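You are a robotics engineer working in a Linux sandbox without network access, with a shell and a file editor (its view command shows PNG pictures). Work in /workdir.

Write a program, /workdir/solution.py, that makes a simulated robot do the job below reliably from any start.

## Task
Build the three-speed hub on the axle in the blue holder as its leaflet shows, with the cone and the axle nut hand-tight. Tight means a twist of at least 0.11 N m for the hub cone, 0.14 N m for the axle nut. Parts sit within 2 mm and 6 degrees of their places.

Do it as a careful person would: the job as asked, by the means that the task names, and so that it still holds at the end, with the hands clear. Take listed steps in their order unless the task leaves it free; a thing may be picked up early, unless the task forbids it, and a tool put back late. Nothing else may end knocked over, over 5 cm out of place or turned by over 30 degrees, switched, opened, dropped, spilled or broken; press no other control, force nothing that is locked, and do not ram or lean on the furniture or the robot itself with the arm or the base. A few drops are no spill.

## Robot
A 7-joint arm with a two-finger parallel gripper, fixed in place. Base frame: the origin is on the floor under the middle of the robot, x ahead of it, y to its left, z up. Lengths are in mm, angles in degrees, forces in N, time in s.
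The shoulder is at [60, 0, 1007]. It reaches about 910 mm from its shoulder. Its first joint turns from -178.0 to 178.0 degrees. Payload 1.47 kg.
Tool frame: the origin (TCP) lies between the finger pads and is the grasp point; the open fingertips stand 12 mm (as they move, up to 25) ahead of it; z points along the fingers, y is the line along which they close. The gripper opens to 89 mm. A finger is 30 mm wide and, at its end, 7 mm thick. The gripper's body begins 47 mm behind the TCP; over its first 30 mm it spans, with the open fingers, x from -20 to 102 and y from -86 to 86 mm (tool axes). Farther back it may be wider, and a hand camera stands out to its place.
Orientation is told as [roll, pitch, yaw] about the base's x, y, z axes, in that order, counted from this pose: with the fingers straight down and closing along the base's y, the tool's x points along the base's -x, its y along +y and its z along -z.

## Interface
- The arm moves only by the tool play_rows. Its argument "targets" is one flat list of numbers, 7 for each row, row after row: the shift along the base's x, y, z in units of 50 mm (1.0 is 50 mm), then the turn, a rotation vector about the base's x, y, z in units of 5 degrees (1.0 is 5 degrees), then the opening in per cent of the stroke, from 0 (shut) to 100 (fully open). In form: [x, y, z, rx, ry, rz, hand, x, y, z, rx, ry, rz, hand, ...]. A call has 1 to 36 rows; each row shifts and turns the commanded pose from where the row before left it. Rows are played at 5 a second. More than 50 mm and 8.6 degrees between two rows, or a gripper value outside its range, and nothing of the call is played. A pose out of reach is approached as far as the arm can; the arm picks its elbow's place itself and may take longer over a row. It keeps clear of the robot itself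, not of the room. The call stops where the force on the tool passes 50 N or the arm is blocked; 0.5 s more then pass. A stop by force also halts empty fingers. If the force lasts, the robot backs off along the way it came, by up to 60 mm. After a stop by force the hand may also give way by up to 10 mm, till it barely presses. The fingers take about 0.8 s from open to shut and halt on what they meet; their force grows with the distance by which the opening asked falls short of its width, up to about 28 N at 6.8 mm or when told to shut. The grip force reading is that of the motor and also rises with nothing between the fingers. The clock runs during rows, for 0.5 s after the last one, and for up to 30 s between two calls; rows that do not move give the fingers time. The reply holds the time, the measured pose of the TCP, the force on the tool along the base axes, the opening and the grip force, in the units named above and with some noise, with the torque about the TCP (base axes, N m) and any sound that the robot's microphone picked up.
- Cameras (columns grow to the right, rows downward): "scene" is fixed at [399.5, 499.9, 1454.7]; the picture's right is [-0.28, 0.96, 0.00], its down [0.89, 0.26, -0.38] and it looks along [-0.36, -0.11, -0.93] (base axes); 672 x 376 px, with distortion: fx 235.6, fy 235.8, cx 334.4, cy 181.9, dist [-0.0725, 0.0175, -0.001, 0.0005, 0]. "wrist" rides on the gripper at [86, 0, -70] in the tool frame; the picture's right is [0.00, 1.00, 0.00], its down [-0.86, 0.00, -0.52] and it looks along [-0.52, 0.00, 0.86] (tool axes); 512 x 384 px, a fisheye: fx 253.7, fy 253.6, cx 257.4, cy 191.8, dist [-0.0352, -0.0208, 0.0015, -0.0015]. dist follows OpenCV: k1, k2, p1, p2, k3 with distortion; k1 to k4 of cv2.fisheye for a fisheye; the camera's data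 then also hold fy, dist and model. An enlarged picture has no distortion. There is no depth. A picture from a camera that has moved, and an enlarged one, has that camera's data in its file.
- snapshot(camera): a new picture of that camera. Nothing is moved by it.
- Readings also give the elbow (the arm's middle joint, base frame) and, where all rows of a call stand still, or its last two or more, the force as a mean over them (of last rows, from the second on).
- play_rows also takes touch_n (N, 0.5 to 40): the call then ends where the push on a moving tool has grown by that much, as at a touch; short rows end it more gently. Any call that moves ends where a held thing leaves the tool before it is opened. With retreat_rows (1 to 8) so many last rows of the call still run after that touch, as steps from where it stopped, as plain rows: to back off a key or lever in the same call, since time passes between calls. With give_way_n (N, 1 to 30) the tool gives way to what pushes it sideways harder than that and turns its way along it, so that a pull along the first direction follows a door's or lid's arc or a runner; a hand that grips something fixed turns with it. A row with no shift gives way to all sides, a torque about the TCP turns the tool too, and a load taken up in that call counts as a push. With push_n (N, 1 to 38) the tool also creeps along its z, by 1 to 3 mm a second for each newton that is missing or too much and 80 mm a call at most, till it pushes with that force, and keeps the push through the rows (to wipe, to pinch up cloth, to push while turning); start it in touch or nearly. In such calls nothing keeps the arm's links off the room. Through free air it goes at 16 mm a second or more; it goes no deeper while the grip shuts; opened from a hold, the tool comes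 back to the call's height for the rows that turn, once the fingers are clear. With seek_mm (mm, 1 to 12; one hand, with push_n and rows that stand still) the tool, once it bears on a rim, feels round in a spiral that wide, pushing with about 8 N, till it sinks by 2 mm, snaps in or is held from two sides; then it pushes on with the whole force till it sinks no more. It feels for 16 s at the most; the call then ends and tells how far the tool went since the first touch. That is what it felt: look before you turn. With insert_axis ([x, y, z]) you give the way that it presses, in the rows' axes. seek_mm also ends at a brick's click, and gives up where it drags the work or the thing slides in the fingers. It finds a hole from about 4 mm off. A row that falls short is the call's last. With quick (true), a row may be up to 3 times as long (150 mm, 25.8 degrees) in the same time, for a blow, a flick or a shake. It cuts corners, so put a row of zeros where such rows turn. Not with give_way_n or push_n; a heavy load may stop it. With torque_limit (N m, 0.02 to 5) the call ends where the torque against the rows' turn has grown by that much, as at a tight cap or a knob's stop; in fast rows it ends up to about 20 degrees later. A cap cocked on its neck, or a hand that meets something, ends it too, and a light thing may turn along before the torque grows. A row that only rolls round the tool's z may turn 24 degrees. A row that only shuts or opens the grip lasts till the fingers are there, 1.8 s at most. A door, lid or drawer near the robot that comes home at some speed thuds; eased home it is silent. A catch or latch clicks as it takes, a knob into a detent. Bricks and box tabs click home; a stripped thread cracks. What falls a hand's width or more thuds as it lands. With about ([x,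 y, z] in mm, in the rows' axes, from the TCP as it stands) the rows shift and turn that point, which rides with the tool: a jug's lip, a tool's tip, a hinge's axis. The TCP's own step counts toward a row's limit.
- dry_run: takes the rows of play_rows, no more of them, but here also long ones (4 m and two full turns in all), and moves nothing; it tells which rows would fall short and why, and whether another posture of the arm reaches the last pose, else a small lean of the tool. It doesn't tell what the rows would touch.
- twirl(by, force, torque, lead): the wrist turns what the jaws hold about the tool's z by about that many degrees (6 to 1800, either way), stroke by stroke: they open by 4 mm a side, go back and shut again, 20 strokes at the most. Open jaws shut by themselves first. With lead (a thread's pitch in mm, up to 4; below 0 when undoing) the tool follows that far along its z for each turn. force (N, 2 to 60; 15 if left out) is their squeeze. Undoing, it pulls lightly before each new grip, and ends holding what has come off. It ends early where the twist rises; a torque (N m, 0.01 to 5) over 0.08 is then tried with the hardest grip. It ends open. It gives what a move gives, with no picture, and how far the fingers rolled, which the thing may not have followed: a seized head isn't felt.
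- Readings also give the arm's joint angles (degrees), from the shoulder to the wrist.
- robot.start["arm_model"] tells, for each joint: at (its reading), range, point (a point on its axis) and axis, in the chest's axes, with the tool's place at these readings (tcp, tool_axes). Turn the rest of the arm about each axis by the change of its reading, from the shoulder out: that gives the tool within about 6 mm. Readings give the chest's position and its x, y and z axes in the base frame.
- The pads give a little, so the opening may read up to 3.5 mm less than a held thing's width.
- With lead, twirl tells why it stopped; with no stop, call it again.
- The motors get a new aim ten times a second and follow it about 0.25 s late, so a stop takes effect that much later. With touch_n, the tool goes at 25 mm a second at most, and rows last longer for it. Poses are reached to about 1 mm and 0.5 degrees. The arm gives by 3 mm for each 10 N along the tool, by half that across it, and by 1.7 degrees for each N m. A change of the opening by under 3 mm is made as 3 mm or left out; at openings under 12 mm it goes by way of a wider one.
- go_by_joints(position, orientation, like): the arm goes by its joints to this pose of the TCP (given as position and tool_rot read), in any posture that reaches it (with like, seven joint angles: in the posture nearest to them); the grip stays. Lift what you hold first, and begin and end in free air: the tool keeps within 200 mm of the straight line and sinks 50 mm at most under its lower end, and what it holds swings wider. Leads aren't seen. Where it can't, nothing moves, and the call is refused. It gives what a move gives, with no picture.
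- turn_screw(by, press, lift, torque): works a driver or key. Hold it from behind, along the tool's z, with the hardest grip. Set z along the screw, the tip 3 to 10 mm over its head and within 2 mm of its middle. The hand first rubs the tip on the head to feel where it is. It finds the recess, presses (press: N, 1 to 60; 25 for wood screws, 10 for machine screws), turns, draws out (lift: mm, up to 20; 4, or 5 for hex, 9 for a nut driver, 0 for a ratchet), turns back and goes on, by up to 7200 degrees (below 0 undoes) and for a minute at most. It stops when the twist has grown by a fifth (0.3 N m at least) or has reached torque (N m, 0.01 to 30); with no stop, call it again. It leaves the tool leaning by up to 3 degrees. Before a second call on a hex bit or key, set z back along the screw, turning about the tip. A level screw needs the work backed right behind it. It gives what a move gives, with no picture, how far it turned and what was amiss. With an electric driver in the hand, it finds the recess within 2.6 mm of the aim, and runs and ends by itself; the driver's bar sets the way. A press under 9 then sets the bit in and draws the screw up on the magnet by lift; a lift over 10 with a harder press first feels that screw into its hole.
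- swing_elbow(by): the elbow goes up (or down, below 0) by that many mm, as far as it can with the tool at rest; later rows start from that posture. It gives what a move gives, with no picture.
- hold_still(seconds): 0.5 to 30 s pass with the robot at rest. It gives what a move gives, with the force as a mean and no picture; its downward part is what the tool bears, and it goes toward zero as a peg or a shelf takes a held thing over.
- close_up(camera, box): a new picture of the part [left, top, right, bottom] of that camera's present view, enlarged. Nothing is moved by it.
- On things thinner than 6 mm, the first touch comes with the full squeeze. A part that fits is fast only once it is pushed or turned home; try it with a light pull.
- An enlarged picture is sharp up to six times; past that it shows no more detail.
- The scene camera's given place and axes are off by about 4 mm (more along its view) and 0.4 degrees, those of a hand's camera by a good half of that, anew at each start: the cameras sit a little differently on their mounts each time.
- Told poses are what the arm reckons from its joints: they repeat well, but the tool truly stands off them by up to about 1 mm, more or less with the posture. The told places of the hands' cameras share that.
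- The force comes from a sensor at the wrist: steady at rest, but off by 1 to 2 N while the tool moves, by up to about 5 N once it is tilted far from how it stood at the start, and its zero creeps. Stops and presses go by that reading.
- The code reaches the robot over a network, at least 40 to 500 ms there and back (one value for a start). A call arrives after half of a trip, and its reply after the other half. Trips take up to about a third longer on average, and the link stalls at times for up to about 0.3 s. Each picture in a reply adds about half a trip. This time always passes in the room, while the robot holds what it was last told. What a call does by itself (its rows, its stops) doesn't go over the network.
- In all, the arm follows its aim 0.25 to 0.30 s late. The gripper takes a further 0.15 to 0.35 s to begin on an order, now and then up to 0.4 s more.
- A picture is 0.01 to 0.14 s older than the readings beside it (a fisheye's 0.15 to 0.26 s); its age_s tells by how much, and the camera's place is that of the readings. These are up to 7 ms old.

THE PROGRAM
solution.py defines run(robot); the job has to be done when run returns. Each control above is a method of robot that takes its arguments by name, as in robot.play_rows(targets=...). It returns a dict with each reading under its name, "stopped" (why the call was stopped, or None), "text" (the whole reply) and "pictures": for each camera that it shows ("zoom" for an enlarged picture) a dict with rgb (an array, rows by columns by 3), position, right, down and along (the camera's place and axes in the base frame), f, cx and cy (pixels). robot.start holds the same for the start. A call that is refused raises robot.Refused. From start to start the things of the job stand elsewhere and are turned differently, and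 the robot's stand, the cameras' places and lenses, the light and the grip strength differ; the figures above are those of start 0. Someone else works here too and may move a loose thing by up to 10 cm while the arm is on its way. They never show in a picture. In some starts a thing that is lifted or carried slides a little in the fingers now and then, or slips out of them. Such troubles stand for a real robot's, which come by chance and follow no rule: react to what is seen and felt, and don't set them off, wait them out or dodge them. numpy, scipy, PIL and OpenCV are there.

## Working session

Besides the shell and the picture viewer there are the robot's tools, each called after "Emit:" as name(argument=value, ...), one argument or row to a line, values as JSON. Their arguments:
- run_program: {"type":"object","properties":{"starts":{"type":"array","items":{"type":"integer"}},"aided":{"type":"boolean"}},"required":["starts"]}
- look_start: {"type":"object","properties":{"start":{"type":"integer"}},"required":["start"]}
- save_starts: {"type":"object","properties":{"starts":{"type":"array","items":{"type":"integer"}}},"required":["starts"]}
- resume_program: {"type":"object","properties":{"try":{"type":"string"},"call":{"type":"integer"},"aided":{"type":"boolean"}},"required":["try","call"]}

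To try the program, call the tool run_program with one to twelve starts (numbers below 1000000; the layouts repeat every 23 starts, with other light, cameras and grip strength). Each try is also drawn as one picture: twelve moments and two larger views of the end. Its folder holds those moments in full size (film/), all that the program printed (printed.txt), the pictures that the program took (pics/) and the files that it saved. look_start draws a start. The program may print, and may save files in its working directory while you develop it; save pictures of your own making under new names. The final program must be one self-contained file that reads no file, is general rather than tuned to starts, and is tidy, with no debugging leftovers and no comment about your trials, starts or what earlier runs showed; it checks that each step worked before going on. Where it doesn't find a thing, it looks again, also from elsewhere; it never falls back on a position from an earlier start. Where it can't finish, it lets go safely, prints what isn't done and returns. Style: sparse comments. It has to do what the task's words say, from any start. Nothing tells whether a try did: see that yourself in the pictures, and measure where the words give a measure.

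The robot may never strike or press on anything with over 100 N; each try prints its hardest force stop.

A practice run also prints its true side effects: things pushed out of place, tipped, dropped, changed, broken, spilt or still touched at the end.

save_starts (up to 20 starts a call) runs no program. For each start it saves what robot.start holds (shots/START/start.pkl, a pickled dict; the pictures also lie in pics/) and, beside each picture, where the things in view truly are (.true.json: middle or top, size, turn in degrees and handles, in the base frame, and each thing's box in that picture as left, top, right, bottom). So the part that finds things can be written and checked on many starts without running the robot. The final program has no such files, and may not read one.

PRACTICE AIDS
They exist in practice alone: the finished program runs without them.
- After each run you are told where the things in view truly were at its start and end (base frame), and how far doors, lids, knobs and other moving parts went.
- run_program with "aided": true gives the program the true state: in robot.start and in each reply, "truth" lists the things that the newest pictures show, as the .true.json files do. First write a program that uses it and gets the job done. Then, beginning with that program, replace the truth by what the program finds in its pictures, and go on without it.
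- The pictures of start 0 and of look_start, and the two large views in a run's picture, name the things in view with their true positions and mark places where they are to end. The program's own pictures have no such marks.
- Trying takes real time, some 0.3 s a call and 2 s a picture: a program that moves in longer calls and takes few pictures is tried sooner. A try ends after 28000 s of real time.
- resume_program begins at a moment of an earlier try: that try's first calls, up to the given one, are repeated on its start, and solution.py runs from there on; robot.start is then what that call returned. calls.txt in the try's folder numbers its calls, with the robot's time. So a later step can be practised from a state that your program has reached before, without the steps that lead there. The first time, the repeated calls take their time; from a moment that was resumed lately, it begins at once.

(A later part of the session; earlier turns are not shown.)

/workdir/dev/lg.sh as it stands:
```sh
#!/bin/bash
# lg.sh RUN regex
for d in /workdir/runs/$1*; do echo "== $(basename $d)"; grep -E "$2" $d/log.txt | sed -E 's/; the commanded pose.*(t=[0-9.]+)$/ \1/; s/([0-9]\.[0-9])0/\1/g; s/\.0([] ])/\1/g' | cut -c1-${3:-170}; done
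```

```bash
cd /workdir/dev; ./lg.sh 048 'SETBACK|fly failed|examine|coax|FELT|fed F' 125 | head -120
```

```text
== 048_start72
SETBACK the fingers did not close on the part [-143.28 -160.11 26.8] 2.8 None t=622.3
examine [370.44 71.89 744] [370.28 71.76 739.5 -0.97 0 0]
== 048_start74
SETBACK the part is not where it was [-53.74 224.62 78.07] 54.4 None t=113.7
examine [592.07 407.48 743.1] [627.95 395.79 744.88 11.03 0 0]
SETBACK the part has shifted in the fingers [-87.9 16.42 201.86] 29.6 None t=144.7
fly failed None [587.5 183.1 924.2] [590.17 184.59 926.1] [14 66.3 34.7 23.9 148.1 -92.2 -168.8]
SETBACK the arm does not get to its aim [-133.87 -46.79 379.8] 50 None t=244.8
== 048_start78
== 048_start81
SETBACK the fingers did not close on the part [-55.89 -81 25.1] 2.7 None t=291.5
examine [583.58 152.49 745.9] [583.27 152.97 740.4 0 0 0]
SETBACK the part slipped from the fingers [-47.78 70.25 126.2] 4 stopped in row 9: the held thing left the tool t=481.1
examine [593.94 389.13 747.4] [593.07 381.4 748.17 -20.11 -89.28 5.84]
examine [562.13 413.33 744.9] [561.8 413.27 740.4 8.76 0 0]
== 048_start82
SETBACK the part slipped from the fingers [-60.9 186.85 40.5] 46.1 stopped in row 17: the held thing left the tool t=308.3
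examine [586.11 338.63 747.7] [586.05 338.59 740.2 0 0 0]
SETBACK the fingers did not close on the part [110.1 -85.84 27.6] 2.9 None t=598.6
examine [734.82 171.83 744.7] [735.79 171.89 740.2 9.65 0 0]
== 048_start83
SETBACK the part is not where it was [-43.9 192.07 63.56] 58.1 None t=317.7
examine [248.3 -291.09 748.4] None
examine [274.3 -292.02 748.4] None
examine [219.51 -369.09 748.4] [204.83 -375.36 740.6 65.23 0 0]
SETBACK the part has shifted in the fingers [-23.43 68.54 190.43] 19.7 None t=631.2
== 048_start84
fed False [-13.35 8.69 109.32] [-0.19 0.27] 16.12 [0.4 -0.6 0.9] t 489.1
== 048_start85
SETBACK the part is not where it was [18.6 106.18 65.23] 39.8 None t=402.8
examine [513.34 404.33 747.7] [512.25 403.95 740.7 14.47 0 0]
SETBACK the part is not where it was [36.53 -89.39 69.67] 46.8 None t=722.2
examine [464.54 248.27 747.95] [464.53 248.31 740.7 0 0 0]
SETBACK the part is not where it was [36.25 -88.91 69.84] 46.8 None t=736.4
examine [464.45 248.88 747.95] [464.68 248.73 740.7 0 0 0]
== 048_start86
SETBACK the part has shifted in the fingers [-32.71 64.24 186.65] 34.1 None t=310.0
SETBACK the part slipped from the fingers [-54.98 61.54 95.1] 10.8 stopped in row 10: the held thing left the tool t=715.5
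examine [219.25 -487.16 747.95] [219.3 -487.18 740.7 0 0 0]
== 048_start87
SETBACK the part has shifted in the fingers [-65 -32.56 186.69] 34 None t=358.2
SETBACK the part slipped from the fingers [-67.32 -34.31 163.2] 36 stopped in row 12: the held thing left the tool t=427.5
examine [564.59 39.88 751.27] [565.2 40.65 745.68 19.58 3.63 11.81]
SETBACK the part is not where it was [-11.4 -220.97 64.28] 73.9 None t=741.0
examine [707.09 -145.35 746.2] [707.19 -145.43 740.4 -2.06 0 0]
== 048_start88
examine [481.28 -115.92 751.7] [480.76 -117 740.7 0 0 0]
SETBACK the part is not where it was [-154.07 137.59 66.31] 81.3 None t=263.0
examine [388.52 -104.21 752.7] [387.38 -105.82 740.7 0 0 0]
== 048_start89
SETBACK the part slipped from the fingers [118.34 171.36 95.8] 32.3 stopped in row 9: the held thing left the tool t=172.1
examine [665.19 177.27 742.38] [665.1 176.99 740.4 0 0 0]
SETBACK the part slipped from the fingers [-75.26 0.06 44.4] 38 stopped in row 1: the held thing left the tool t=380.3
examine [463.95 35.97 751.27] [464.05 35.29 740.4 88.41 0 0]
SETBACK the part slipped from the fingers [-92.78 -31.38 94.3] 2.6 stopped in row 5: the held thing left the tool t=447.1
examine [432 -10.84 744.9] [431.79 -10.81 740.4 9.59 0 0]
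```

```bash
cd /workdir/dev; grep -n "" ../runs/048_start85/log.txt | sed -n '/t=6[89][0-9]/,$p' | cut -c1-200 | head -70
```

```text
156:STEP 15 small ball cage t=691.8
157:near small ball cage 0.73 [175.48 420.01 759.70 0.00 0.00 0.00] [56 7 18 135 -3 38 2]
158:down [0.32 -0.11 -0.41] None [-0.50 0.10 0.50]
159:shut 25.00 28.10 [-0.70 0.10 0.60] 0.61 [0.13 -0.04 21.89] t 702.80
160:sight 0.60 0.61 [-0.00 -0.02 0.00] 25.00 [41 -5 1 130 0 55 0]
161:tip 0.65 [-0.01 -0.01]
162:fed True [0.54 0.14 131.85] [0.47 0.18] 12.35 [-0.90 0.00 0.40] t 713.70
163:inspect small ball cage 0.52 0.89 [-0.59 -1.32 -0.73 0.00 3.06 -2.70] []
164:STEP 16 hub cone t=717.9
165:near hub cone 0.67 [464.45 248.70 740.70 0.00 0.00 0.00] [39 14 -7 127 3 38 67]
166:SETBACK the part is not where it was [36.53 -89.39 69.67] 46.80 None t=722.2
167:examine [464.54 248.27 747.95] [464.53 248.31 740.70 0.00 0.00 0.00]
168:near hub cone 0.66 [463.88 248.72 740.70 0.00 0.00 0.00] [33 14 -2 127 0 38 69]
169:SETBACK the part is not where it was [36.25 -88.91 69.84] 46.80 None t=736.4
170:examine [464.45 248.88 747.95] [464.68 248.73 740.70 0.00 0.00 0.00]
171:near hub cone 0.65 [464.14 248.93 740.70 0.00 0.00 0.00] [28 20 -3 116 19 55 41]
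172:down [0.12 0.02 -0.39] None [-0.80 0.30 0.70]
173:shut 22.60 27.90 [-0.60 0.10 1.00] 0.49 [12.58 -0.04 30.67] t 759.50
174:set down [479.96 199.52 773.75] -17.85 -17.85 [0.54 -0.12 0.05] [24 24 -5 118 21 49 38]
175:near hub cone 0.71 [482.89 198.40 740.70 -6.21 0.00 0.00] [25 13 0 128 0 38 0]
176:down [0.21 0.40 -0.57] None [-0.60 0.20 0.70]
177:shut 22.60 28.10 [-0.60 0.10 0.50] 0.57 [-0.59 0.10 29.15] t 781.00
178:sight 0.62 0.57 [-0.85 -0.22 -0.00] 22.60 [33 -5 8 129 1 56 0]
179:tip 0.63 [-0.55 -0.35]
180:fed True [-0.01 -0.52 125.22] [0.23 -0.29] 0.02 [-0.40 0.20 0.30] t 794.90
181:inspect hub cone 0.52 1.00 [-0.21 -0.79 2.60 0.00 -0.16 0.30] []
182:regrip [0.09 -0.46 -0.97] 22.60 28.00 0.00 0.00 [-1.10 -0.60 0.70]
183:stroke False 240.00 -0.01 [0.00 0.80 -0.30] []
184:regrip [-0.21 -0.26 -0.77] 22.60 27.70 0.00 0.00 [-1.70 -0.80 0.50]
185:stroke False 240.30 0.02 [1.70 -1.90 0.90] []
186:regrip [-0.01 -0.26 0.43] 22.60 28.00 0.00 -0.01 [-0.30 0.70 1.10]
187:stroke False 240.20 0.01 [-1.20 -2.40 1.40] []
188:regrip [-0.21 -0.36 0.23] 22.60 28.20 0.00 -0.01 [-0.90 -0.70 0.90]
189:stroke False 240.10 0.02 [-1.40 -2.60 0.80] []
190:regrip [-0.41 0.04 -0.17] 22.60 27.70 -0.01 0.00 [-2.10 -2.00 1.50]
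191:stroke True 101.30 -0.10 [-0.60 0.40 0.90] []
192:regrip [-0.01 -0.16 0.83] 22.60 27.70 -0.01 0.00 [-0.80 -0.50 1.10]
193:  twist 0.11 22.60
194:  twist 0.14 22.60
195:  twist 0.18 22.60
196:stroke True 14.40 0.17 [0.10 -0.10 1.10] []
197:regrip [-0.01 -0.16 0.33] 22.60 27.50 0.00 0.02 [-0.40 0.10 0.70]
198:  twist 0.17 22.60
199:  twist 0.18 22.60
200:stroke True 9.80 0.18 [-0.60 0.90 0.70] []
201:inspect hub cone 0.50 1.00 [0.18 -0.38 0.07 0.00 -0.31 -0.51] []
202:STEP 17 lock washer t=922.3
203:near lock washer 0.67 [200.60 331.53 759.70 0.00 0.00 0.00] [43 -6 23 150 4 35 -3]
204:down [0.80 -0.73 0.40] None [-0.50 0.30 1.10]
205:shut 19.90 27.90 [-0.40 0.40 1.10] 0.55 [0.33 -0.19 21.74] t 934.00
206:sight 0.53 0.55 [0.03 -0.48 -0.00] 19.90 [29 -5 12 129 1 55 -1]
207:tip 0.70 [-0.08 0.10]
208:fed True [0.22 0.27 140.04] [0.38 0.14] 3.74 [-0.60 0.60 1.00] t 943.60
209:inspect lock washer 0.65 0.80 [0.20 -0.48 0.26 0.00 -0.02 0.04] []
210:STEP 18 axle nut t=948.0
211:near axle nut 0.66 [424.42 98.05 740.70 9.65 0.00 0.00] [19 0 -4 147 0 32 -25]
212:down [-0.22 0.75 0.21] None [-0.70 0.10 0.80]
213:shut 17.20 28.30 [-0.50 0.30 0.90] 0.58 [-0.54 0.07 26.09] t 959.20
214:sight 0.55 0.58 [0.23 -0.07 0.00] 17.20 [33 -5 9 129 1 56 0]
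215:tip 0.66 [0.15 -0.09]
216:fed True [0.14 -0.12 145.31] [0.00 0.03] 0.11 [-0.80 0.10 1.10] t 974.30
217:inspect axle nut 0.58 1.00 [-0.16 -0.57 6.08 13.01 -0.44 0.87] []
218:regrip [-0.21 -0.46 0.71] 16.80 27.80 0.00 -0.01 [-0.20 1.00 0.60]
219:stroke False 240.11 0.01 [-0.70 0.30 0.90] []
220:regrip [0.69 -0.56 0.31] 16.80 27.80 0.00 0.01 [-0.90 -0.70 0.60]
221:stroke False 240.10 -0.02 [-0.20 0.50 0.80] []
222:regrip [-0.71 -0.26 -0.69] 16.80 27.80 0.00 -0.01 [-0.60 0.40 0.80]
223:stroke False 240.10 0.05 [1.80 -1.40 0.60] []
224:regrip [-0.31 -0.26 -0.99] 16.80 27.80 0.00 -0.01 [-1.70 -2.30 1.70]
225:stroke True 172.40 -0.09 [-0.50 -0.10 1.10] []
```

```bash
cd /workdir/dev; python3 final.py; wc -l ../solution.py; ls src; wc -l src/*
```

```text
1796 lines
1796 ../solution.py
00_head.py
05_log.py
10_shape.py
20_parts.py
30_vision.py
40_arm.py
50_find.py
70_bench.py
80_hand.py
90_build.py
   63 src/00_head.py
   28 src/05_log.py
   96 src/10_shape.py
  130 src/20_parts.py
  215 src/30_vision.py
  213 src/40_arm.py
  238 src/50_find.py
  268 src/70_bench.py
  246 src/80_hand.py
  353 src/90_build.py
 1850 total
```

```bash
cd /workdir/dev; cat src/80_hand.py
```

```text
# ---- Handling ----

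ANY_LEAN = range(-36, 61, 6)


def by_its_ends(part, axes):
    return abs(axes[:, 1] @ axes_of(part.pose)[:, 2]) > 0.7


def grip_width(part, axes=None):
    if axes is not None and by_its_ends(part, axes):
        return part.shape.height
    return (RIMS if lean_of(part.pose) > 45 and part.name in RIMS else HOLDS)[part.name][0]


def grasp_pose(part, facing, lean, level):
    """The hand's pose that takes a standing part low by its usual hold, and a fallen one by its rim."""
    width, (_, corner, edge), axes = grip_width(part), HOLDS[part.name], hand_axes(facing, lean)
    low_corner = vec(-np.copysign(15, lean), 0, tip_reach(width))
    if lean_of(part.pose) < 1:
        if corner < 0 and not part.on_peg(level):
            corner, edge = -1.0, -0.9
        ahead = np.copysign(min(15, (edge - corner) / np.tan(np.radians(abs(lean)) + 1e-6)), lean)
        return part.pose[:3] + corner * UP - ahead * heading(facing) - axes @ low_corner, axes
    height = part.shape.height / 2
    if part.name in RIMS:
        height = RIMS[part.name][1] if lean_of(part.pose) > 45 else edge + 2
    point = part.pose[:3] + axes_of(part.pose)[:, 2] * height
    sine, cosine, spare = abs(axes[2, 0]), -axes[2, 2], point[2] - part.hull[:, 2].min() - 0.7
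    deep = min(6, spare / (sine + cosine))
    inset = min(15, (min(spare, 10) - deep * cosine) / (sine + 1e-9)) if lean else 15
    return point - axes @ (low_corner + vec(np.copysign(inset, lean), 0, -deep)), axes


def upright_lean(axis):
    """The hand's lean at which a held part with this axis, in the tool's frame, stands upright."""
    return np.degrees(np.arctan2(axis[0], -axis[2]))


def righting_lean(part, axis):
    """The same for a part that may be stood on either end; 0 where no lean would stand it up."""
    leans = [upright_lean(side * axis) for side in (1, -1)[:1 + part.shape.reversible]]
    return min(leans, key=lambda lean: abs(wrap(lean - 11))) if abs(axis[1]) < 0.7 else 0.0


class Handler(Bench):
    """Picks parts up, carries them and puts them down."""

    def __init__(self, robot):
        super().__init__(robot)
        self.held = None
        self.grasp = None
        self.last_seen = None
        self.tried_in_vain = []

    def hold(self, part):
        self.held = part
        self.grasp = (part.pose[:3] - self.arm.at) @ self.arm.axes, self.arm.axes.T @ axes_of(part.pose)

    def held_pose(self):
        return pose_from(self.arm.at + self.arm.axes @ self.grasp[0], self.arm.axes @ self.grasp[1])

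    def left_at_hub(self):
        return self.last_seen is not None and apart(self.last_seen, self.axle) < 45

    def load(self):
        return Part(self.held.name, pose_from(*self.grasp)).hull

    def release(self, by=6):
        self.arm.held_width, self.held = 0.0, None
        self.arm.grip(self.arm.width + by)

    def route(self, start, end, radius, leaning):
        """A curve between two places that keeps over free mat; gives its points for shares of the way."""
        def curve(bend):
            return lambda k: (1 - k) ** 2 * start + 2 * k * (1 - k) * bend + k ** 2 * end

        def cost(way):
            points = way(np.linspace(0, 1, 60)[:, None])
            steps = np.hypot(*np.diff(points, axis=0)[:, :2].T)
            out = np.hypot(*(points - self.arm.shoulder)[:, :2].T)
            astray = (out > max(out[0], out[-1], 680) + 1) | (out < min(out[0], out[-1], 650 if leaning else 380) - 15)
            return steps @ (1 + 6 * clutter[self.cells(points)] + 50 * (astray | (self.local(points)[:, 0] < -200)))[1:]

        clutter, along = self.heights(radius + 8) > 0, bearing(end - start)
        return min((curve(start + share * (end - start) + aside * heading(along + 90))
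                    for share in (0.5, 0.15, 0.85) for aside in range(-300, 301, 30)), key=cost)

    def carry(self, at, axes):
        """Takes the held part low over free mat, where a fall would be short, and lifts it only where it has to."""
        arm, load, heights = self.arm, self.load(), self.heights(10)
        body, middle = np.vstack([hand_points(arm.width), load]), load.mean(0)
        start, end = arm.aim + arm.aim_axes @ middle, at + axes @ middle
        aloft = min(start[2], end[2]) > self.tip[2]
        way = self.route(start, end, self.held.shape.radius, max(abs(arm.axes[2, 0]), abs(axes[2, 0])) > 0.15)
        length = sum(apart(way(k), way(k + 0.1)) for k in np.arange(10) / 10)
        swing = arm.swing_to((arm.aim, arm.aim_axes), (at, axes), length // 24 + 1)
        turns, path = [arm.aim_axes] + [turned for _, turned in swing], []
        for k, turned in zip(np.linspace(0, 1, len(turns)), turns):
            place = (start + k * (end - start) if aloft else way(k)) - turned @ middle
            place[2] = place[2] if aloft else self.level + 17 - (body @ turned[2]).min()
            path.append(place + max(0, 8 - self.headroom(heights, body, place, turned)) * UP)
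        levels = maximum_filter1d([place[2] for place in path], 3)
        self.fly(at, axes, [(np.r_[place[:2], z], turned) for place, z, turned in zip(path, levels, turns)])

    def roomiest(self, options, width, skip=None):
        """Of (cost, position, axes) options, the pose of the hand that is cheap and has room about it."""
        arm, body, bare = self.arm, hand_points(width), self.heights(0, skip)
        maps = [(cv2.dilate(bare, disc(margin / MAP_CELL)), cost)
                for margin, cost in ((14, 0), (8, 30), (4, 90), (2, 200), (0, 400))]
        best, least = None, np.inf
        for cost, at, axes in sorted(options, key=lambda option: option[0]):
            if cost >= least:
                break
            if all(arm.reaches(place, axes, 0) and arm.steady(place, axes) for place in (at, at + 40 * UP)):
                cost += next((cramp for heights, cramp in maps if self.headroom(heights, body, at, axes) > 1.5), np.inf)
                cost += np.interp(arm.span - arm.stretch(at, axes), (0, 8, 25), (600, 34, 0))
                cost += 80 * (not arm.steady(at + 160 * UP, axes))
                if cost < least:
                    best, least = (at, axes), cost
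        return best

    def plan_grasp(self, part, leans, least_aside=0):
        """The hand's pose for taking the part; for a fallen one, such that the wrist can best turn it upright."""
        outward, own = self.arm.outward(part.pose), axes_of(part.pose)
        facings = outward + np.arange(-150, 151, 10)
        if 12 < lean_of(part.pose) < 168:
            facings = bearing(own[:, 2]) + np.arange(0, 360, 90 if abs(lean_of(part.pose) - 90) < 8 else 180)
        if part.name == "sliding clutch" or (part.name == "axle nut" and len(facings) > 4):
            facings = bearing(own[:, 0]) + 90 + np.arange(0, 360, 360 / part.shape.fold)
        options, holds = [], [(lean, 0) for lean in leans] + [(0, 10), (0, -10)] * (leans is ANY_LEAN)
        if "washer" in part.name and not part.on_peg(self.level):
            # Only the corners of the pads reach low enough for a washer that lies flat.
            holds = [(lean if abs(lean) > 10 else 14, 0) for lean in leans]
        for facing in facings[abs(wrap(facings - outward)) >= least_aside]:
            for lean, off_centre in holds:
                at, axes = grasp_pose(part, facing, lean, self.level)
                left = 160 if by_its_ends(part, axes) else abs(wrap(righting_lean(part, own[:, 2] @ axes) - 11)) - 47
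                cost = abs(wrap(facing - outward)) + 4 * abs(lean) + 3 * abs(off_centre) + 10 * max(0, left - 10)
                cost += 200 * sum(abs(axes[:, 1] @ tried) > 0.85 for tried in self.tried_in_vain)
                options.append((cost, at + off_centre * heading(facing), axes))
        return self.roomiest(options, min(grip_width(part) + 9, STROKE), part)

    def pick(self, part, *wishes):
        arm, width, standing = self.arm, grip_width(part), lean_of(part.pose) < 1
        arm.opening = min(width + 24, STROKE)
        at, axes = self.plan_grasp(part, *wishes)
        self.travel(at + 40 * UP, axes)
        self.loose.remove(part)
        self.last_seen = part.middle
        view = arm.look(part.middle, part.shape.radius + 12)
        score, part.pose = match(view, part.shape, part.pose, 6 if standing else 3, standing)
        log('near', part.name, score, part.pose, np.int32(arm.joints))
        if standing and score > 0.2 and not right_way_up(view, part.shape, part.pose, score):
            raise Setback("the part lies upside down")
        plan = score > 0.2 and self.plan_grasp(part, *wishes)
        if not plan:
            raise Setback("the part is not where it was")
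        at, axes = plan
        width = grip_width(part, axes)
        arm.opening = min(width + 9, STROKE)
        self.travel(at + 25 * UP, axes)
        self.tried_in_vain.append(axes[:, 1])
        arm.move(at + 4 * UP, axes, step=5, touch_n=4)
        for _ in range(3):
            if not arm.move(at, axes, step=1, touch_n=3, rest=1) or arm.at[2] < at[2] + 0.7:
                break
        if arm.at[2] > at[2] + 2.5:
            raise Setback("the fingers met something beside the part")
        log('down', arm.at - at, arm.stopped and arm.stopped[:17], arm.force)
        arm.grip(width - 12)
        if not -2 < arm.width - width < (2 if standing else 3.5):
            raise Setback("the fingers did not close on the part")
        part.score, part.pose = match(arm.look(part.middle, part.shape.radius + 8), part.shape, part.pose, 4, False)
        self.hold(part)
        log('shut', arm.width, arm.reply['grip_force'], arm.force, part.score, self.grasp[0], 't', arm.reply['time'])
        if part.on_peg(self.level):
            self.fixtures[self.round_about(part.middle, 5)] = PEG_TOP + 5
        arm.held_width, self.tried_in_vain = arm.width, []
        arm.shift(14 * UP, step=7)
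        if apart(part.middle, self.axle) < part.shape.radius + 10:
            arm.shift(max(0, self.tip[2] - part.hull[:, 2].min()) * UP, step=3, touch_n=8)

    def set_down(self):
        """Puts the held part on free mat, as nearly upright as the hand can lean; what lean is left, it falls."""
        arm, part, load = self.arm, self.held, self.load()
        wanted = righting_lean(part, self.grasp[1][:, 2])
        lean = 11 + np.clip(wrap(wanted - 11), -47, 47 + part.shape.radius / 3)
        solid = np.vstack([load, hand_points(arm.width)])
        room = MAP_CELL * cv2.distanceTransform(np.uint8(self.heights(0) == 0), cv2.DIST_L2, 3) - part.shape.radius
        options = []
        for i, j in np.argwhere(room[::8, ::8] > 15) * 8:
            spot = self.at(MAP_BACK[i], MAP_LEFT[j])
            if MAP_BACK[i] > -190 and MAT_END + 50 < MAP_LEFT[j] < ZONE_END and 380 < apart(spot, arm.shoulder) < 690:
                for aside in range(-90, 91, 30):
                    axes = hand_axes(arm.outward(spot) + aside, lean)
                    at = np.r_[(spot - axes @ load.mean(0))[:2], self.level - (solid @ axes[2]).min()]
                    cost = 0.2 * apart(spot, arm.at) + 0.5 * abs(aside) + 3 * max(0, 50 - room[i, j])
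                    cost += 0.6 * abs(arm.wrist_angle(at, axes) - arm.wrist_angle(arm.at, arm.axes))
                    options.append((cost + max(0, 150 - apart(spot, self.axle)), at, axes))
        plan = self.roomiest(options, min(arm.width + 10, STROKE))
        if not plan:
            raise Trouble(f"there is no room to put the {part.name} down")
        at, axes = plan
        self.carry(at + 14 * UP, axes)
        arm.move(at - UP, step=1.2, touch_n=3)
        log('set down', at, wanted, lean, arm.at - at, np.int32(arm.joints))
        part.pose = self.held_pose()
        self.release(10)
        self.last_seen = part.middle
        if lean_of(part.pose) < 5:
            part.pose, self.last_seen = np.r_[part.pose[:2], self.level, part.pose[3], 0, 0], None
            self.loose.insert(0, part)
        arm.shift(max(40, np.ptp(load @ axes[2])) * UP, step=10)

    def in_the_way_of(self, part):
        """A loose neighbour that keeps the hand from the part."""
        for other in sorted(self.loose, key=lambda other: apart(other.middle, part.middle))[1:5]:
            self.loose.remove(other)
            frees_it = self.plan_grasp(part, ANY_LEAN)
            self.loose.append(other)
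            if frees_it and self.plan_grasp(other, ANY_LEAN):
                return other
        raise Trouble(f"the hand cannot get at the {part.name}")

    def fetch(self, name, *wishes):
        """Gets the part into the hand, upright and held as wished; one that lies badly is put down anew first."""
        for _ in range(8):
            if self.last_seen is not None or not any(part.name == name for part in self.loose):
                found = self.search(name, self.last_seen)
                if found:
                    self.loose.insert(0, found)
                elif self.left_at_hub():
                    raise Trouble(f"the {name} went out of sight at the hub")
                self.last_seen = None
            part = next((part for part in self.loose if part.name == name), None)
            if not part:
                raise Trouble(f"the {name} was not found")
            plan = lean_of(part.pose) < 1 and self.plan_grasp(part, *wishes)
            if plan and self.arm.reaches(*plan):
                return self.pick(part, *wishes)
            self.pick(part if self.plan_grasp(part, ANY_LEAN) else self.in_the_way_of(part), ANY_LEAN)
            self.set_down()
        raise Trouble(f"the {name} cannot be stood upright within reach")
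```

```bash
cd /workdir/dev; cat src/90_build.py
```

```text
# ---- Building ----

# The leaflet's order: part, height of its foot when seated, lowest height for the fingertips.
STEPS = [
    ("small ball cage", 46, 45), ("sprocket driver", 42, 50), ("large ball cage", 55.3, 50), ("ball ring", 51.9, 50),
    ("clutch sleeve", 68.3, 69), ("sliding clutch", 78.7, 70), ("planet carrier", 86.7, 70), ("sun gear", 92.6, 109.5),
    ("planet gear", 93.2, 102.6), ("planet gear", 93.2, 102.6), ("planet gear", 93.2, 102.6), ("gear ring", 90.5, 91),
    ("carrier cover", 102.9, 109.7), ("thrust washer", 112.7, 109.7), ("hub shell", 61.4, 110),
    ("small ball cage", 119.5, 129.3), ("hub cone", 121.7, 130.5), ("lock washer", 136.3, 137.2),
    ("axle nut", 138, 139.8),
]
# These are too wide to be guided by the axle, so a leaning hand takes them all the way down beside it.
LED_DOWN = ("large ball cage", "ball ring")
# A planet goes in a little wide of its pin's circle, or it may catch on the sun gear's edge.
CLEAR_OF_SUN = 1.03
FAINT_EDGES = {"sun gear": 0.22, "planet gear": 0.22, "axle nut": 0.28}
# Twist that counts as tight and the one aimed for; how far over its seat the thread stops the part.
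TWISTS = {"hub cone": (0.11, 0.16), "axle nut": (0.14, 0.21)}
THREADS = {"hub cone": 3.5, "axle nut": 7.2}
PITCH = 1.2


class Builder(Handler):
    def __init__(self, robot):
        super().__init__(robot)
        self.tips = []
        self.setbacks = 0

    def carrier(self):
        return next(part for part in self.stack if part.name == "planet carrier")

    def place_of(self, name):
        """Where the part goes, from the axle."""
        if name != "planet gear":
            return np.zeros(3)
        return turn([0, 0, self.carrier().pose[3]]) @ np.r_[PINS[sum(part.name == name for part in self.stack)], 0]

    def mounting_facing(self, name):
        facing = self.arm.outward(self.axle)
        return facing + wrap(bearing(self.place_of(name)) - facing, 180) * (name == "planet gear")

    def mounting_axes(self):
        name, lean = self.held.name, upright_lean(self.grasp[1][:, 2])
        facing = self.mounting_facing(name)
        if name in LED_DOWN:
            facing -= np.copysign(70, self.arm.wrist_angle(self.arm.at, self.arm.axes))
        elif name == "carrier cover":
            facing += wrap(self.carrier().pose[3] - bearing(hand_axes(facing, lean) @ self.grasp[1][:, 0]), 120)
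        return hand_axes(facing, lean)

    def sight(self):
        """Measures the held part and the axle's tip in one picture; gives the tip."""
        arm, part, axes = self.arm, self.held, self.mounting_axes()
        ahead, clutter = heading(bearing(axes[:, 0])), self.heights(0) > 0
        options = []
        for aside in range(-45, 46, 15):
            foot = self.tip + 12 * UP - max(part.shape.radius + 50, 72) * (turn([0, 0, aside]) @ ahead)
            at = foot - axes @ self.grasp[0]
            unfit = not (arm.reaches(at, axes) and arm.steady(at, axes))
            beneath = clutter[self.round_about(foot, part.shape.radius + 15)].mean()
            options.append((beneath + abs(aside) / 500 + unfit, at))
        self.carry(min(options, key=lambda option: option[0])[1], axes)
        expected = self.held_pose()
        view = arm.look([self.tip, expected[:3] - part.shape.radius * ahead + part.shape.height * UP], 12)
        score, pose = match(view, part.shape, expected, 6, False)
        log('sight', score, part.score, (pose - expected)[:3] @ axes, arm.width, np.int32(arm.joints))
        leeway = 1 + 0.5 * self.setbacks
        astray = apart(pose, expected) > leeway
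        if astray or score < 0.75 * part.score:
            slid = best_of(match(view, part.shape, raised(expected, -drop), 7, False, (1, 1, 1, 3, 3, 3))
                           for drop in range(6))
            log('SLID', slid[0], (slid[1] - expected)[:3] @ axes, (slid[1] - expected)[3:], part.name, score, (pose - expected)[:3] @ axes)
            if slid[0] > score + (-0.03 if astray else 0.1):
                score, pose = slid
        shift = np.linalg.norm((pose - expected)[:3])
        if score < 0.2 or lean_of(pose) > 6 or shift > (7 if part.name in ON_PEGS else leeway + 0.3):
            raise Setback("the part has shifted in the fingers")
        part.pose, part.score = pose, score
        self.hold(part)
        score, tip = match(view, AXLE_TIP, np.r_[self.tip, 0, 0, 0], 2.5)
        log('tip', score, tip[:2] - self.tip[:2])
        if score < 0.4:
            return self.tip
        self.tips = (self.tips or [self.axle[:2]]) + [tip[:2]]
        self.axle = np.r_[np.median(self.tips, axis=0), self.level]
        return self.tip + np.clip(tip[:3] - self.tip, -0.3, 0.3)

    def feed(self, bottom):
        """Lowers the hand to that height, yielding to a chamfer; tells whether it got there."""
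        arm, free, blocked = self.arm, self.arm.force, 0
        for _ in range(12):
            if not arm.move(np.r_[arm.aim[:2], bottom], step=2, touch_n=3.5) or arm.at[2] < bottom + 1.2:
                return True
            touch = arm.at[2]
            arm.shift(-2 * UP, step=1, rest=2)
            push = arm.force - free
            log('touch', touch - bottom, arm.at[2] - touch, push)
            aside = np.hypot(*push[:2])
            if push[2] > 3.5 or touch - arm.at[2] < 0.7:
                blocked += 1 if aside > 1 else 2
            arm.shift(np.r_[0.6 * push[:2] / max(aside, 1.5), max(0, arm.at[2] - arm.aim[2])])
            if blocked >= 5:
                break
        return False

    def feel_grasp(self):
        """Takes how far the part has slid along the line of sight from the height at which it met the axle."""
        pose = self.held_pose()
        ray, rise = pose[:3] - self.arm.at - self.arm.axes @ CAMERA, self.tip[2] - pose[2]
        if abs(rise) < 7:
            self.held.pose = pose + np.r_[ray * rise / ray[2], 0, 0, 0]
            self.hold(self.held)
            log('FELT', rise, self.grasp[0])

    def lowest_for(self, floor):
        fingers = vec(15, 0, tip_reach(self.arm.width)) @ abs(self.arm.aim_axes[2])
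        return max(self.level + floor + fingers, self.tip[2] - PALM + 2)

    def mount(self, seat, floor):
        arm, name, as_picked = self.arm, self.held.name, self.grasp[0]
        for nudge in (0, 0.8, -0.8):
            tip = self.sight()
            axes, place = self.mounting_axes(), self.place_of(name)
            entry = tip + CLEAR_OF_SUN * place + nudge * heading(bearing(axes[:, 0])) - axes @ self.grasp[0]
            bottom = entry[2] - AXLE_TOP + seat + THREADS.get(name, 0)
            arm.move(entry + 10 * UP, axes)
            arm.settle(entry + 3 * UP, axes)
            self.last_seen = self.tip
            arrived = self.feed(bottom if name in LED_DOWN else max(bottom, self.lowest_for(floor)))
            log('fed', arrived, self.held_pose()[:3] - self.axle, arm.at[:2] - entry[:2], arm.at[2] - bottom, arm.force, 't', arm.reply['time'])
            if arrived:
                self.release()
            elif np.linalg.norm(self.grasp[0] - as_picked) > 1:
                self.feel_grasp()
            arm.move(np.r_[arm.aim[:2], entry[2] + 10], step=20 if arrived else 4)
            if arrived:
                return
        raise Setback("the part does not go on")

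    def coax(self, part, seat, floor):
        """Takes hold of a part that hangs over its seat, and works it down."""
        arm, width = self.arm, HOLDS[part.name][0]
        at, axes = grasp_pose(Part(part.name, np.r_[part.middle[:2], part.pose[2], 0, 0, 0]),
                              self.mounting_facing(part.name), 0, self.level)
        bottom = max(at[2] - part.pose[2] + self.level + seat + THREADS.get(part.name, 0), self.lowest_for(floor))
        at[2] = max(at[2], bottom + 3)
        arm.opening = width + 9
        self.travel(np.r_[at[:2], self.tip[2] + 35], axes)
        arm.move(at, step=3, touch_n=4)
        arm.grip(width - 3)
        for twist in (7, -7, 0):
            arm.move(arm.aim + 0.02 * self.place_of(part.name), turn([0, 0, twist]) @ axes)
        log('coax', arm.width, arm.force, arm.at - at)
        self.feed(bottom)
        self.release()
        arm.move(np.r_[arm.aim[:2], self.tip[2] + 35], step=20)

    def follow_pins(self, view):
        carrier = self.carrier()
        trials = [slide(view, PIN_TIPS, np.r_[carrier.pose[:3], carrier.pose[3] + spin, 0, 0], 0.5)
                  for spin in range(-60, 60, 2)]
        pose = max(trials, key=lambda trial: trial[0] + 0.12 * (abs(trial[1][3] - carrier.pose[3]) < 5))[1]
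        carrier.pose[3] = refine([view], PIN_TIPS, pose, (0.3, 0.3, 0, 5, 0, 0))[1][3]

    def view_hub(self, name, seat, aside=0):
        """A picture of the place where the part goes."""
        arm, shape, place = self.arm, SHAPES[name], self.place_of(name)
        facing = arm.outward(self.axle)
        if place.any():
            facing += np.clip(wrap(bearing(place) - facing), -90, 90)
        self.travel(self.tip + 35 * UP, hand_axes(facing + aside))
        view = arm.look(self.axle + (seat + shape.height / 2) * UP, max(shape.radius, 22) + 12)
        view.screens.append(screen_of(np.r_[self.axle, 0, 0, 0], (0, 4.9, 40, AXLE_TOP)))
        return view

    def make_out(self, view, name, seat, play):
        """The part as this picture shows it on the axle or its pin, or None."""
        shape = SHAPES[name]
        if name in ("sun gear", "planet gear", "gear ring"):
            self.follow_pins(view)
        expected = np.r_[self.axle + self.place_of(name) + seat * UP, 0, 0, 0]
        paint, (inner, outer, z), _, _ = LOOKS[name]
        mask = np.float32(paints(view.rgb, self.mat, view.scale_at(expected[:3]))[paint])
        for rises in (np.arange(0, play + 1, 2), np.arange(play + 2, min(AXLE_TOP - seat, 30), 1.5)):
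            score, pose = best_of(match(view, shape, raised(expected, rise), 1, True, (0.3, 0.3, 1.5, 5, 2, 2))
                                  for rise in rises)
            ring = np.c_[circle((inner + outer) / 2), np.full(120, z)] + pose[:3]
            colour = view.sample(mask, view.project(ring)) @ view.shows(ring) / max(view.shows(ring).sum(), 1)
            log('inspect', name, score, colour, pose - expected, truly(self, name))
            if (score > FAINT_EDGES.get(name, 0.36) and colour > 0.4) or (score > 0.48 and name not in ON_PEGS):
                return Part(name, pose, score)
        return None

    def inspect(self, name, seat, play=0.0):
        """The part, or None, and whether it sits within play of its seat; in doubt, views from other sides decide."""
        seated, hanging = [], []
        for aside in (0, 50, -50):
            part = self.make_out(self.view_hub(name, seat, aside), name, seat, play)
            if part:
                home = part.pose[2] - self.level < seat + play + 2 and lean_of(part.pose) < 6
                (seated if home else hanging).append(part)
            if len(seated) > len(hanging):
                return seated[-1], True
        return (hanging[0] if hanging else None), False

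    def regrip(self, at, facing, width):
        """Opens, turns the wrist back to that facing and takes hold again."""
        arm = self.arm
        arm.grip(width + 10)
        self.fly(np.r_[at[:2], max(at[2], arm.aim[2])], hand_axes(facing))
        arm.trust_readings(0.7)
        arm.move(at, hand_axes(facing), step=4, touch_n=5, rest=1)
        slack = arm.twist
        arm.grip(0)
        log('regrip', arm.at - at, arm.width, arm.reply['grip_force'], slack, arm.twist, arm.force)
        if not -2 < arm.width - width < 3.5:
            raise Setback("the fingers did not close on the part")
        return slack

    def draw_tight(self, slack, wanted):
        """Turns on in small steps; gives the highest twist, as the mean over two steps."""
        arm, twists, most = self.arm, [0.0], 0.0
        for count in range(16):
            arm.move(arm.aim, turn([0, 0, -5]) @ arm.aim_axes)
            twists.append(arm.twist - slack)
            most = max(most, np.mean(twists[-2:]))
            log('  twist', arm.twist - slack, arm.width)
            if most >= wanted or (count >= 4 and most < 0.05):
                break
        return most

    def screw(self, part, floor):
        """Runs the part down its thread and draws it tight; gives the twist that it stood."""
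        arm, width, (tight, wanted) = self.arm, HOLDS[part.name][0], TWISTS[part.name]
        at = self.axle + (floor + tip_reach(width)) * UP
        flats, most, snug, pulls, turned = part.pose[3] + 30, 0.0, False, 0, 0.0
        for _ in range(40):
            start = arm.outward(at) + (30 if snug else 120)
            facing = start + wrap(flats - start, 60)
            slack = self.regrip(at, facing, width)
            if snug:
                twist = self.draw_tight(slack, wanted)
                snug = twist >= 0.05
                most, pulls = (max(most, twist), pulls + 1) if snug else (0.0, 0)
            else:
                stroke = [(arm.aim, hand_axes(facing - 7.5 * k)) for k in range(1, 33)]
                snug = arm.follow(stroke, torque_limit=0.68 * tight)
            flats = bearing(arm.axes[:, 0])
            turned += wrap(facing - flats - 120) + 120
            log('stroke', snug, wrap(facing - flats - 180) + 180, arm.twist, arm.force, truly(self, part.name))
            if pulls >= (2 if most >= wanted else 3) or (not snug and turned / 360 > THREADS[part.name] / PITCH + 3):
                break
        arm.grip(width + 10)
        arm.shift(30 * UP, step=10)
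        return most

    def tighten(self, part, seat, floor):
        for spare in (0.02, 0.0):
            twist = self.screw(part, floor)
            found, seated = self.inspect(part.name, seat)
            if seated and twist > TWISTS[part.name][0] + spare:
                print(f"The {part.name} stands a twist of {twist:.2f} N m.")
                return found
            part = found or part
        raise Trouble(f"the {part.name} did not come tight")

    def recover(self):
        """Gets the hand empty and up after a setback."""
        arm = self.arm
        if arm.held_width:
            return self.set_down()
        if self.held:
            self.last_seen, width, self.held = self.held_pose()[:3], HOLDS[self.held.name][0], None
            arm.grip(width + 6)
        else:
            arm.grip(max(arm.width + 6, arm.opening))
        arm.shift(max(30, self.tip[2] + 40 - arm.at[2] if apart(arm.at, self.axle) < 60 else 0) * UP, step=10)

    def fit(self, name, seat, floor):
        """Brings one part onto its seat, trying again after setbacks."""
        play, upset, self.setbacks, self.last_seen = THREADS.get(name, 0), False, 0, None
        for _ in range(12):
            try:
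                if upset:
                    self.recover()
                else:
                    self.fetch(name, *(([38], 60) if name in LED_DOWN else ([0],)))
                    self.mount(seat, floor)
                upset = False
                if self.left_at_hub():
                    part, seated = self.inspect(name, seat, play)
                    for _ in range(3):
                        if part and not seated:
                            self.coax(part, seat, floor)
                            part, seated = self.inspect(name, seat, play)
                    if seated:
                        return self.tighten(part, seat, floor) if play else part
                elif name in ("planet gear", "carrier cover"):
                    self.follow_pins(self.view_hub(name, seat))
            except Setback as setback:
                print(f"{name}: {setback}")
                log('SETBACK', setback, self.arm.at - self.axle, self.arm.width, self.arm.stopped, checkpoint(self))
                upset, self.setbacks = True, self.setbacks + 1
        raise Trouble(f"the {name} could not be fitted")

    def clear_holder(self):
        """Moves aside the parts that the growing hub would keep the hand from."""
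        hub = [Part(name, np.r_[self.axle + seat * UP, 0, 0, 0]) for name, seat, _ in STEPS]
        for part in [part for part in self.loose if apart(part.pose, self.axle) < 110]:
            self.stack = hub[:max(count for count, other in enumerate(hub) if other.name == part.name)]
            hemmed_in, self.stack = not self.plan_grasp(part, range(-24, 31, 6)), []
            if hemmed_in and self.plan_grasp(part, ANY_LEAN):
                try:
                    self.pick(part, ANY_LEAN)
                    self.set_down()
                except Setback as setback:
                    print(f"{part.name}: {setback}")
                    self.recover()

    def build(self):
        self.find_holder()
        self.calibrate()
        self.survey([step[0] for step in STEPS])
        self.clear_holder()
        self.assemble()

    def assemble(self):
        for step in STEPS[len(self.stack):]:
            log('STEP', len(self.stack), step[0], checkpoint(self))
            self.stack.append(self.fit(*step))
        self.fly(self.arm.within_reach(self.tip + 150 * UP, self.arm.aim_axes), self.arm.aim_axes)

    def give_up(self):
        """Leaves the hand empty and clear."""
        try:
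            if self.fixtures is not None:
                self.recover()
            else:
                self.arm.shift(40 * UP)
        except (Trouble, self.arm.robot.Refused) as trouble:
            print(f"While letting go: {trouble}")


def run(robot):
    builder = Builder(robot)
    try:
        builder.build()
        print("The hub is built; the cone and the axle nut are tight.")
    except Exception as trouble:
        log('STOPPED', __import__('traceback').format_exc())
        builder.give_up()
        undone = [name for name, _, _ in STEPS[len(builder.stack):]]
        print(f"Stopped: {trouble}. Not fitted: {', '.join(undone) or 'nothing'}.")
```

```bash
cd /workdir/dev; grep -n "" ../runs/048_start74/log.txt | sed -n '/STEP 2 /,/STEP 5 /p' | cut -c1-220 | head -60; grep -h "inspect planet gear" ../runs/048_start7[48]/log.txt | cut -c1-140
```

```text
62:STEP 2 large ball cage t=191.0
63:near large ball cage 0.77 [467.73 58.20 740.10 0.00 0.00 0.00] [-5 5 0 145 68 39 -131]
64:down [-0.01 0.41 0.01] None [-0.70 -0.70 0.20]
65:shut 44.40 27.60 [-1.30 -0.90 1.10] 0.75 [-13.54 0.00 24.95] t 208.10
66:sight 0.71 0.75 [0.34 -0.22 0.26] 44.40 [48 39 -7 78 144 -69 -71]
67:tip 0.67 [0.41 0.05]
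68:fed True [0.52 0.31 54.22] [0.23 0.33] -1.09 [-0.80 -0.40 0.90] t 228.20
69:fly failed None [587.50 183.10 924.20] [590.17 184.59 926.10] [14.00 66.30 34.70 23.90 148.10 -92.20 -168.80]
70:SETBACK the arm does not get to its aim [-133.87 -46.79 379.80] 50.00 None t=244.8
71:inspect large ball cage 0.59 0.71 [0.52 0.40 0.26 0.00 -0.21 0.05] []
72:STEP 3 ball ring t=251.0
73:near ball ring 0.65 [664.03 101.03 740.10 0.00 0.00 0.00] [-12 34 15 105 47 37 -108]
74:down [0.63 0.02 0.31] None [-0.30 0.10 -0.90]
75:shut 58.00 28.30 [-0.50 0.40 -0.50] 0.60 [-14.19 0.08 23.88] t 263.00
76:sight 0.61 0.60 [0.25 -0.06 0.19] 58.00 [-18 16 17 108 37 62 -111]
77:tip 0.64 [0.14 0.94]
78:fed True [-0.10 0.56 51.07] [-0.15 0.23] -0.83 [0.40 0.40 -0.50] t 282.70
79:inspect ball ring 0.61 1.00 [0.06 0.51 -0.19 0.00 -0.03 0.22] []
80:STEP 4 clutch sleeve t=291.2
81:near clutch sleeve 0.74 [662.13 269.81 740.10 0.00 0.00 0.00] [14 48 14 73 -12 59 -43]
82:down [0.07 0.59 -0.87] None [-0.10 0.30 0.50]
83:shut 14.80 28.30 [0.00 0.10 0.80] 0.71 [-0.04 0.09 25.13] t 302.40
84:sight 0.63 0.71 [0.07 -0.04 -0.00] 14.80 [14 6 5 116 0 57 0]
85:tip 0.67 [0.25 0.20]
86:fed True [0.08 0.48 80.03] [-0.10 0.34] 11.73 [0.40 0.60 0.50] t 322.90
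87:inspect clutch sleeve 0.69 0.96 [0.48 0.53 0.31 0.00 0.22 0.25] []
88:STEP 5 sliding clutch t=327.5
inspect planet gear 0.35 0.99 [-0.01 1.15 0.55 0.42 -0.70 -0.02] []
inspect planet gear 0.44 0.91 [-0.51 -0.33 0.32 1.92 0.33 0.64] []
inspect planet gear 0.43 1.00 [0.46 0.38 0.45 1.34 0.97 0.63] []
inspect planet gear 0.36 1.00 [-0.07 0.78 0.20 8.12 -0.32 0.57] []
inspect planet gear 0.52 0.82 [-0.68 -0.41 0.44 19.61 0.90 0.72] []
inspect planet gear 0.33 1.00 [-0.05 -0.35 0.43 5.26 0.04 1.49] []
```

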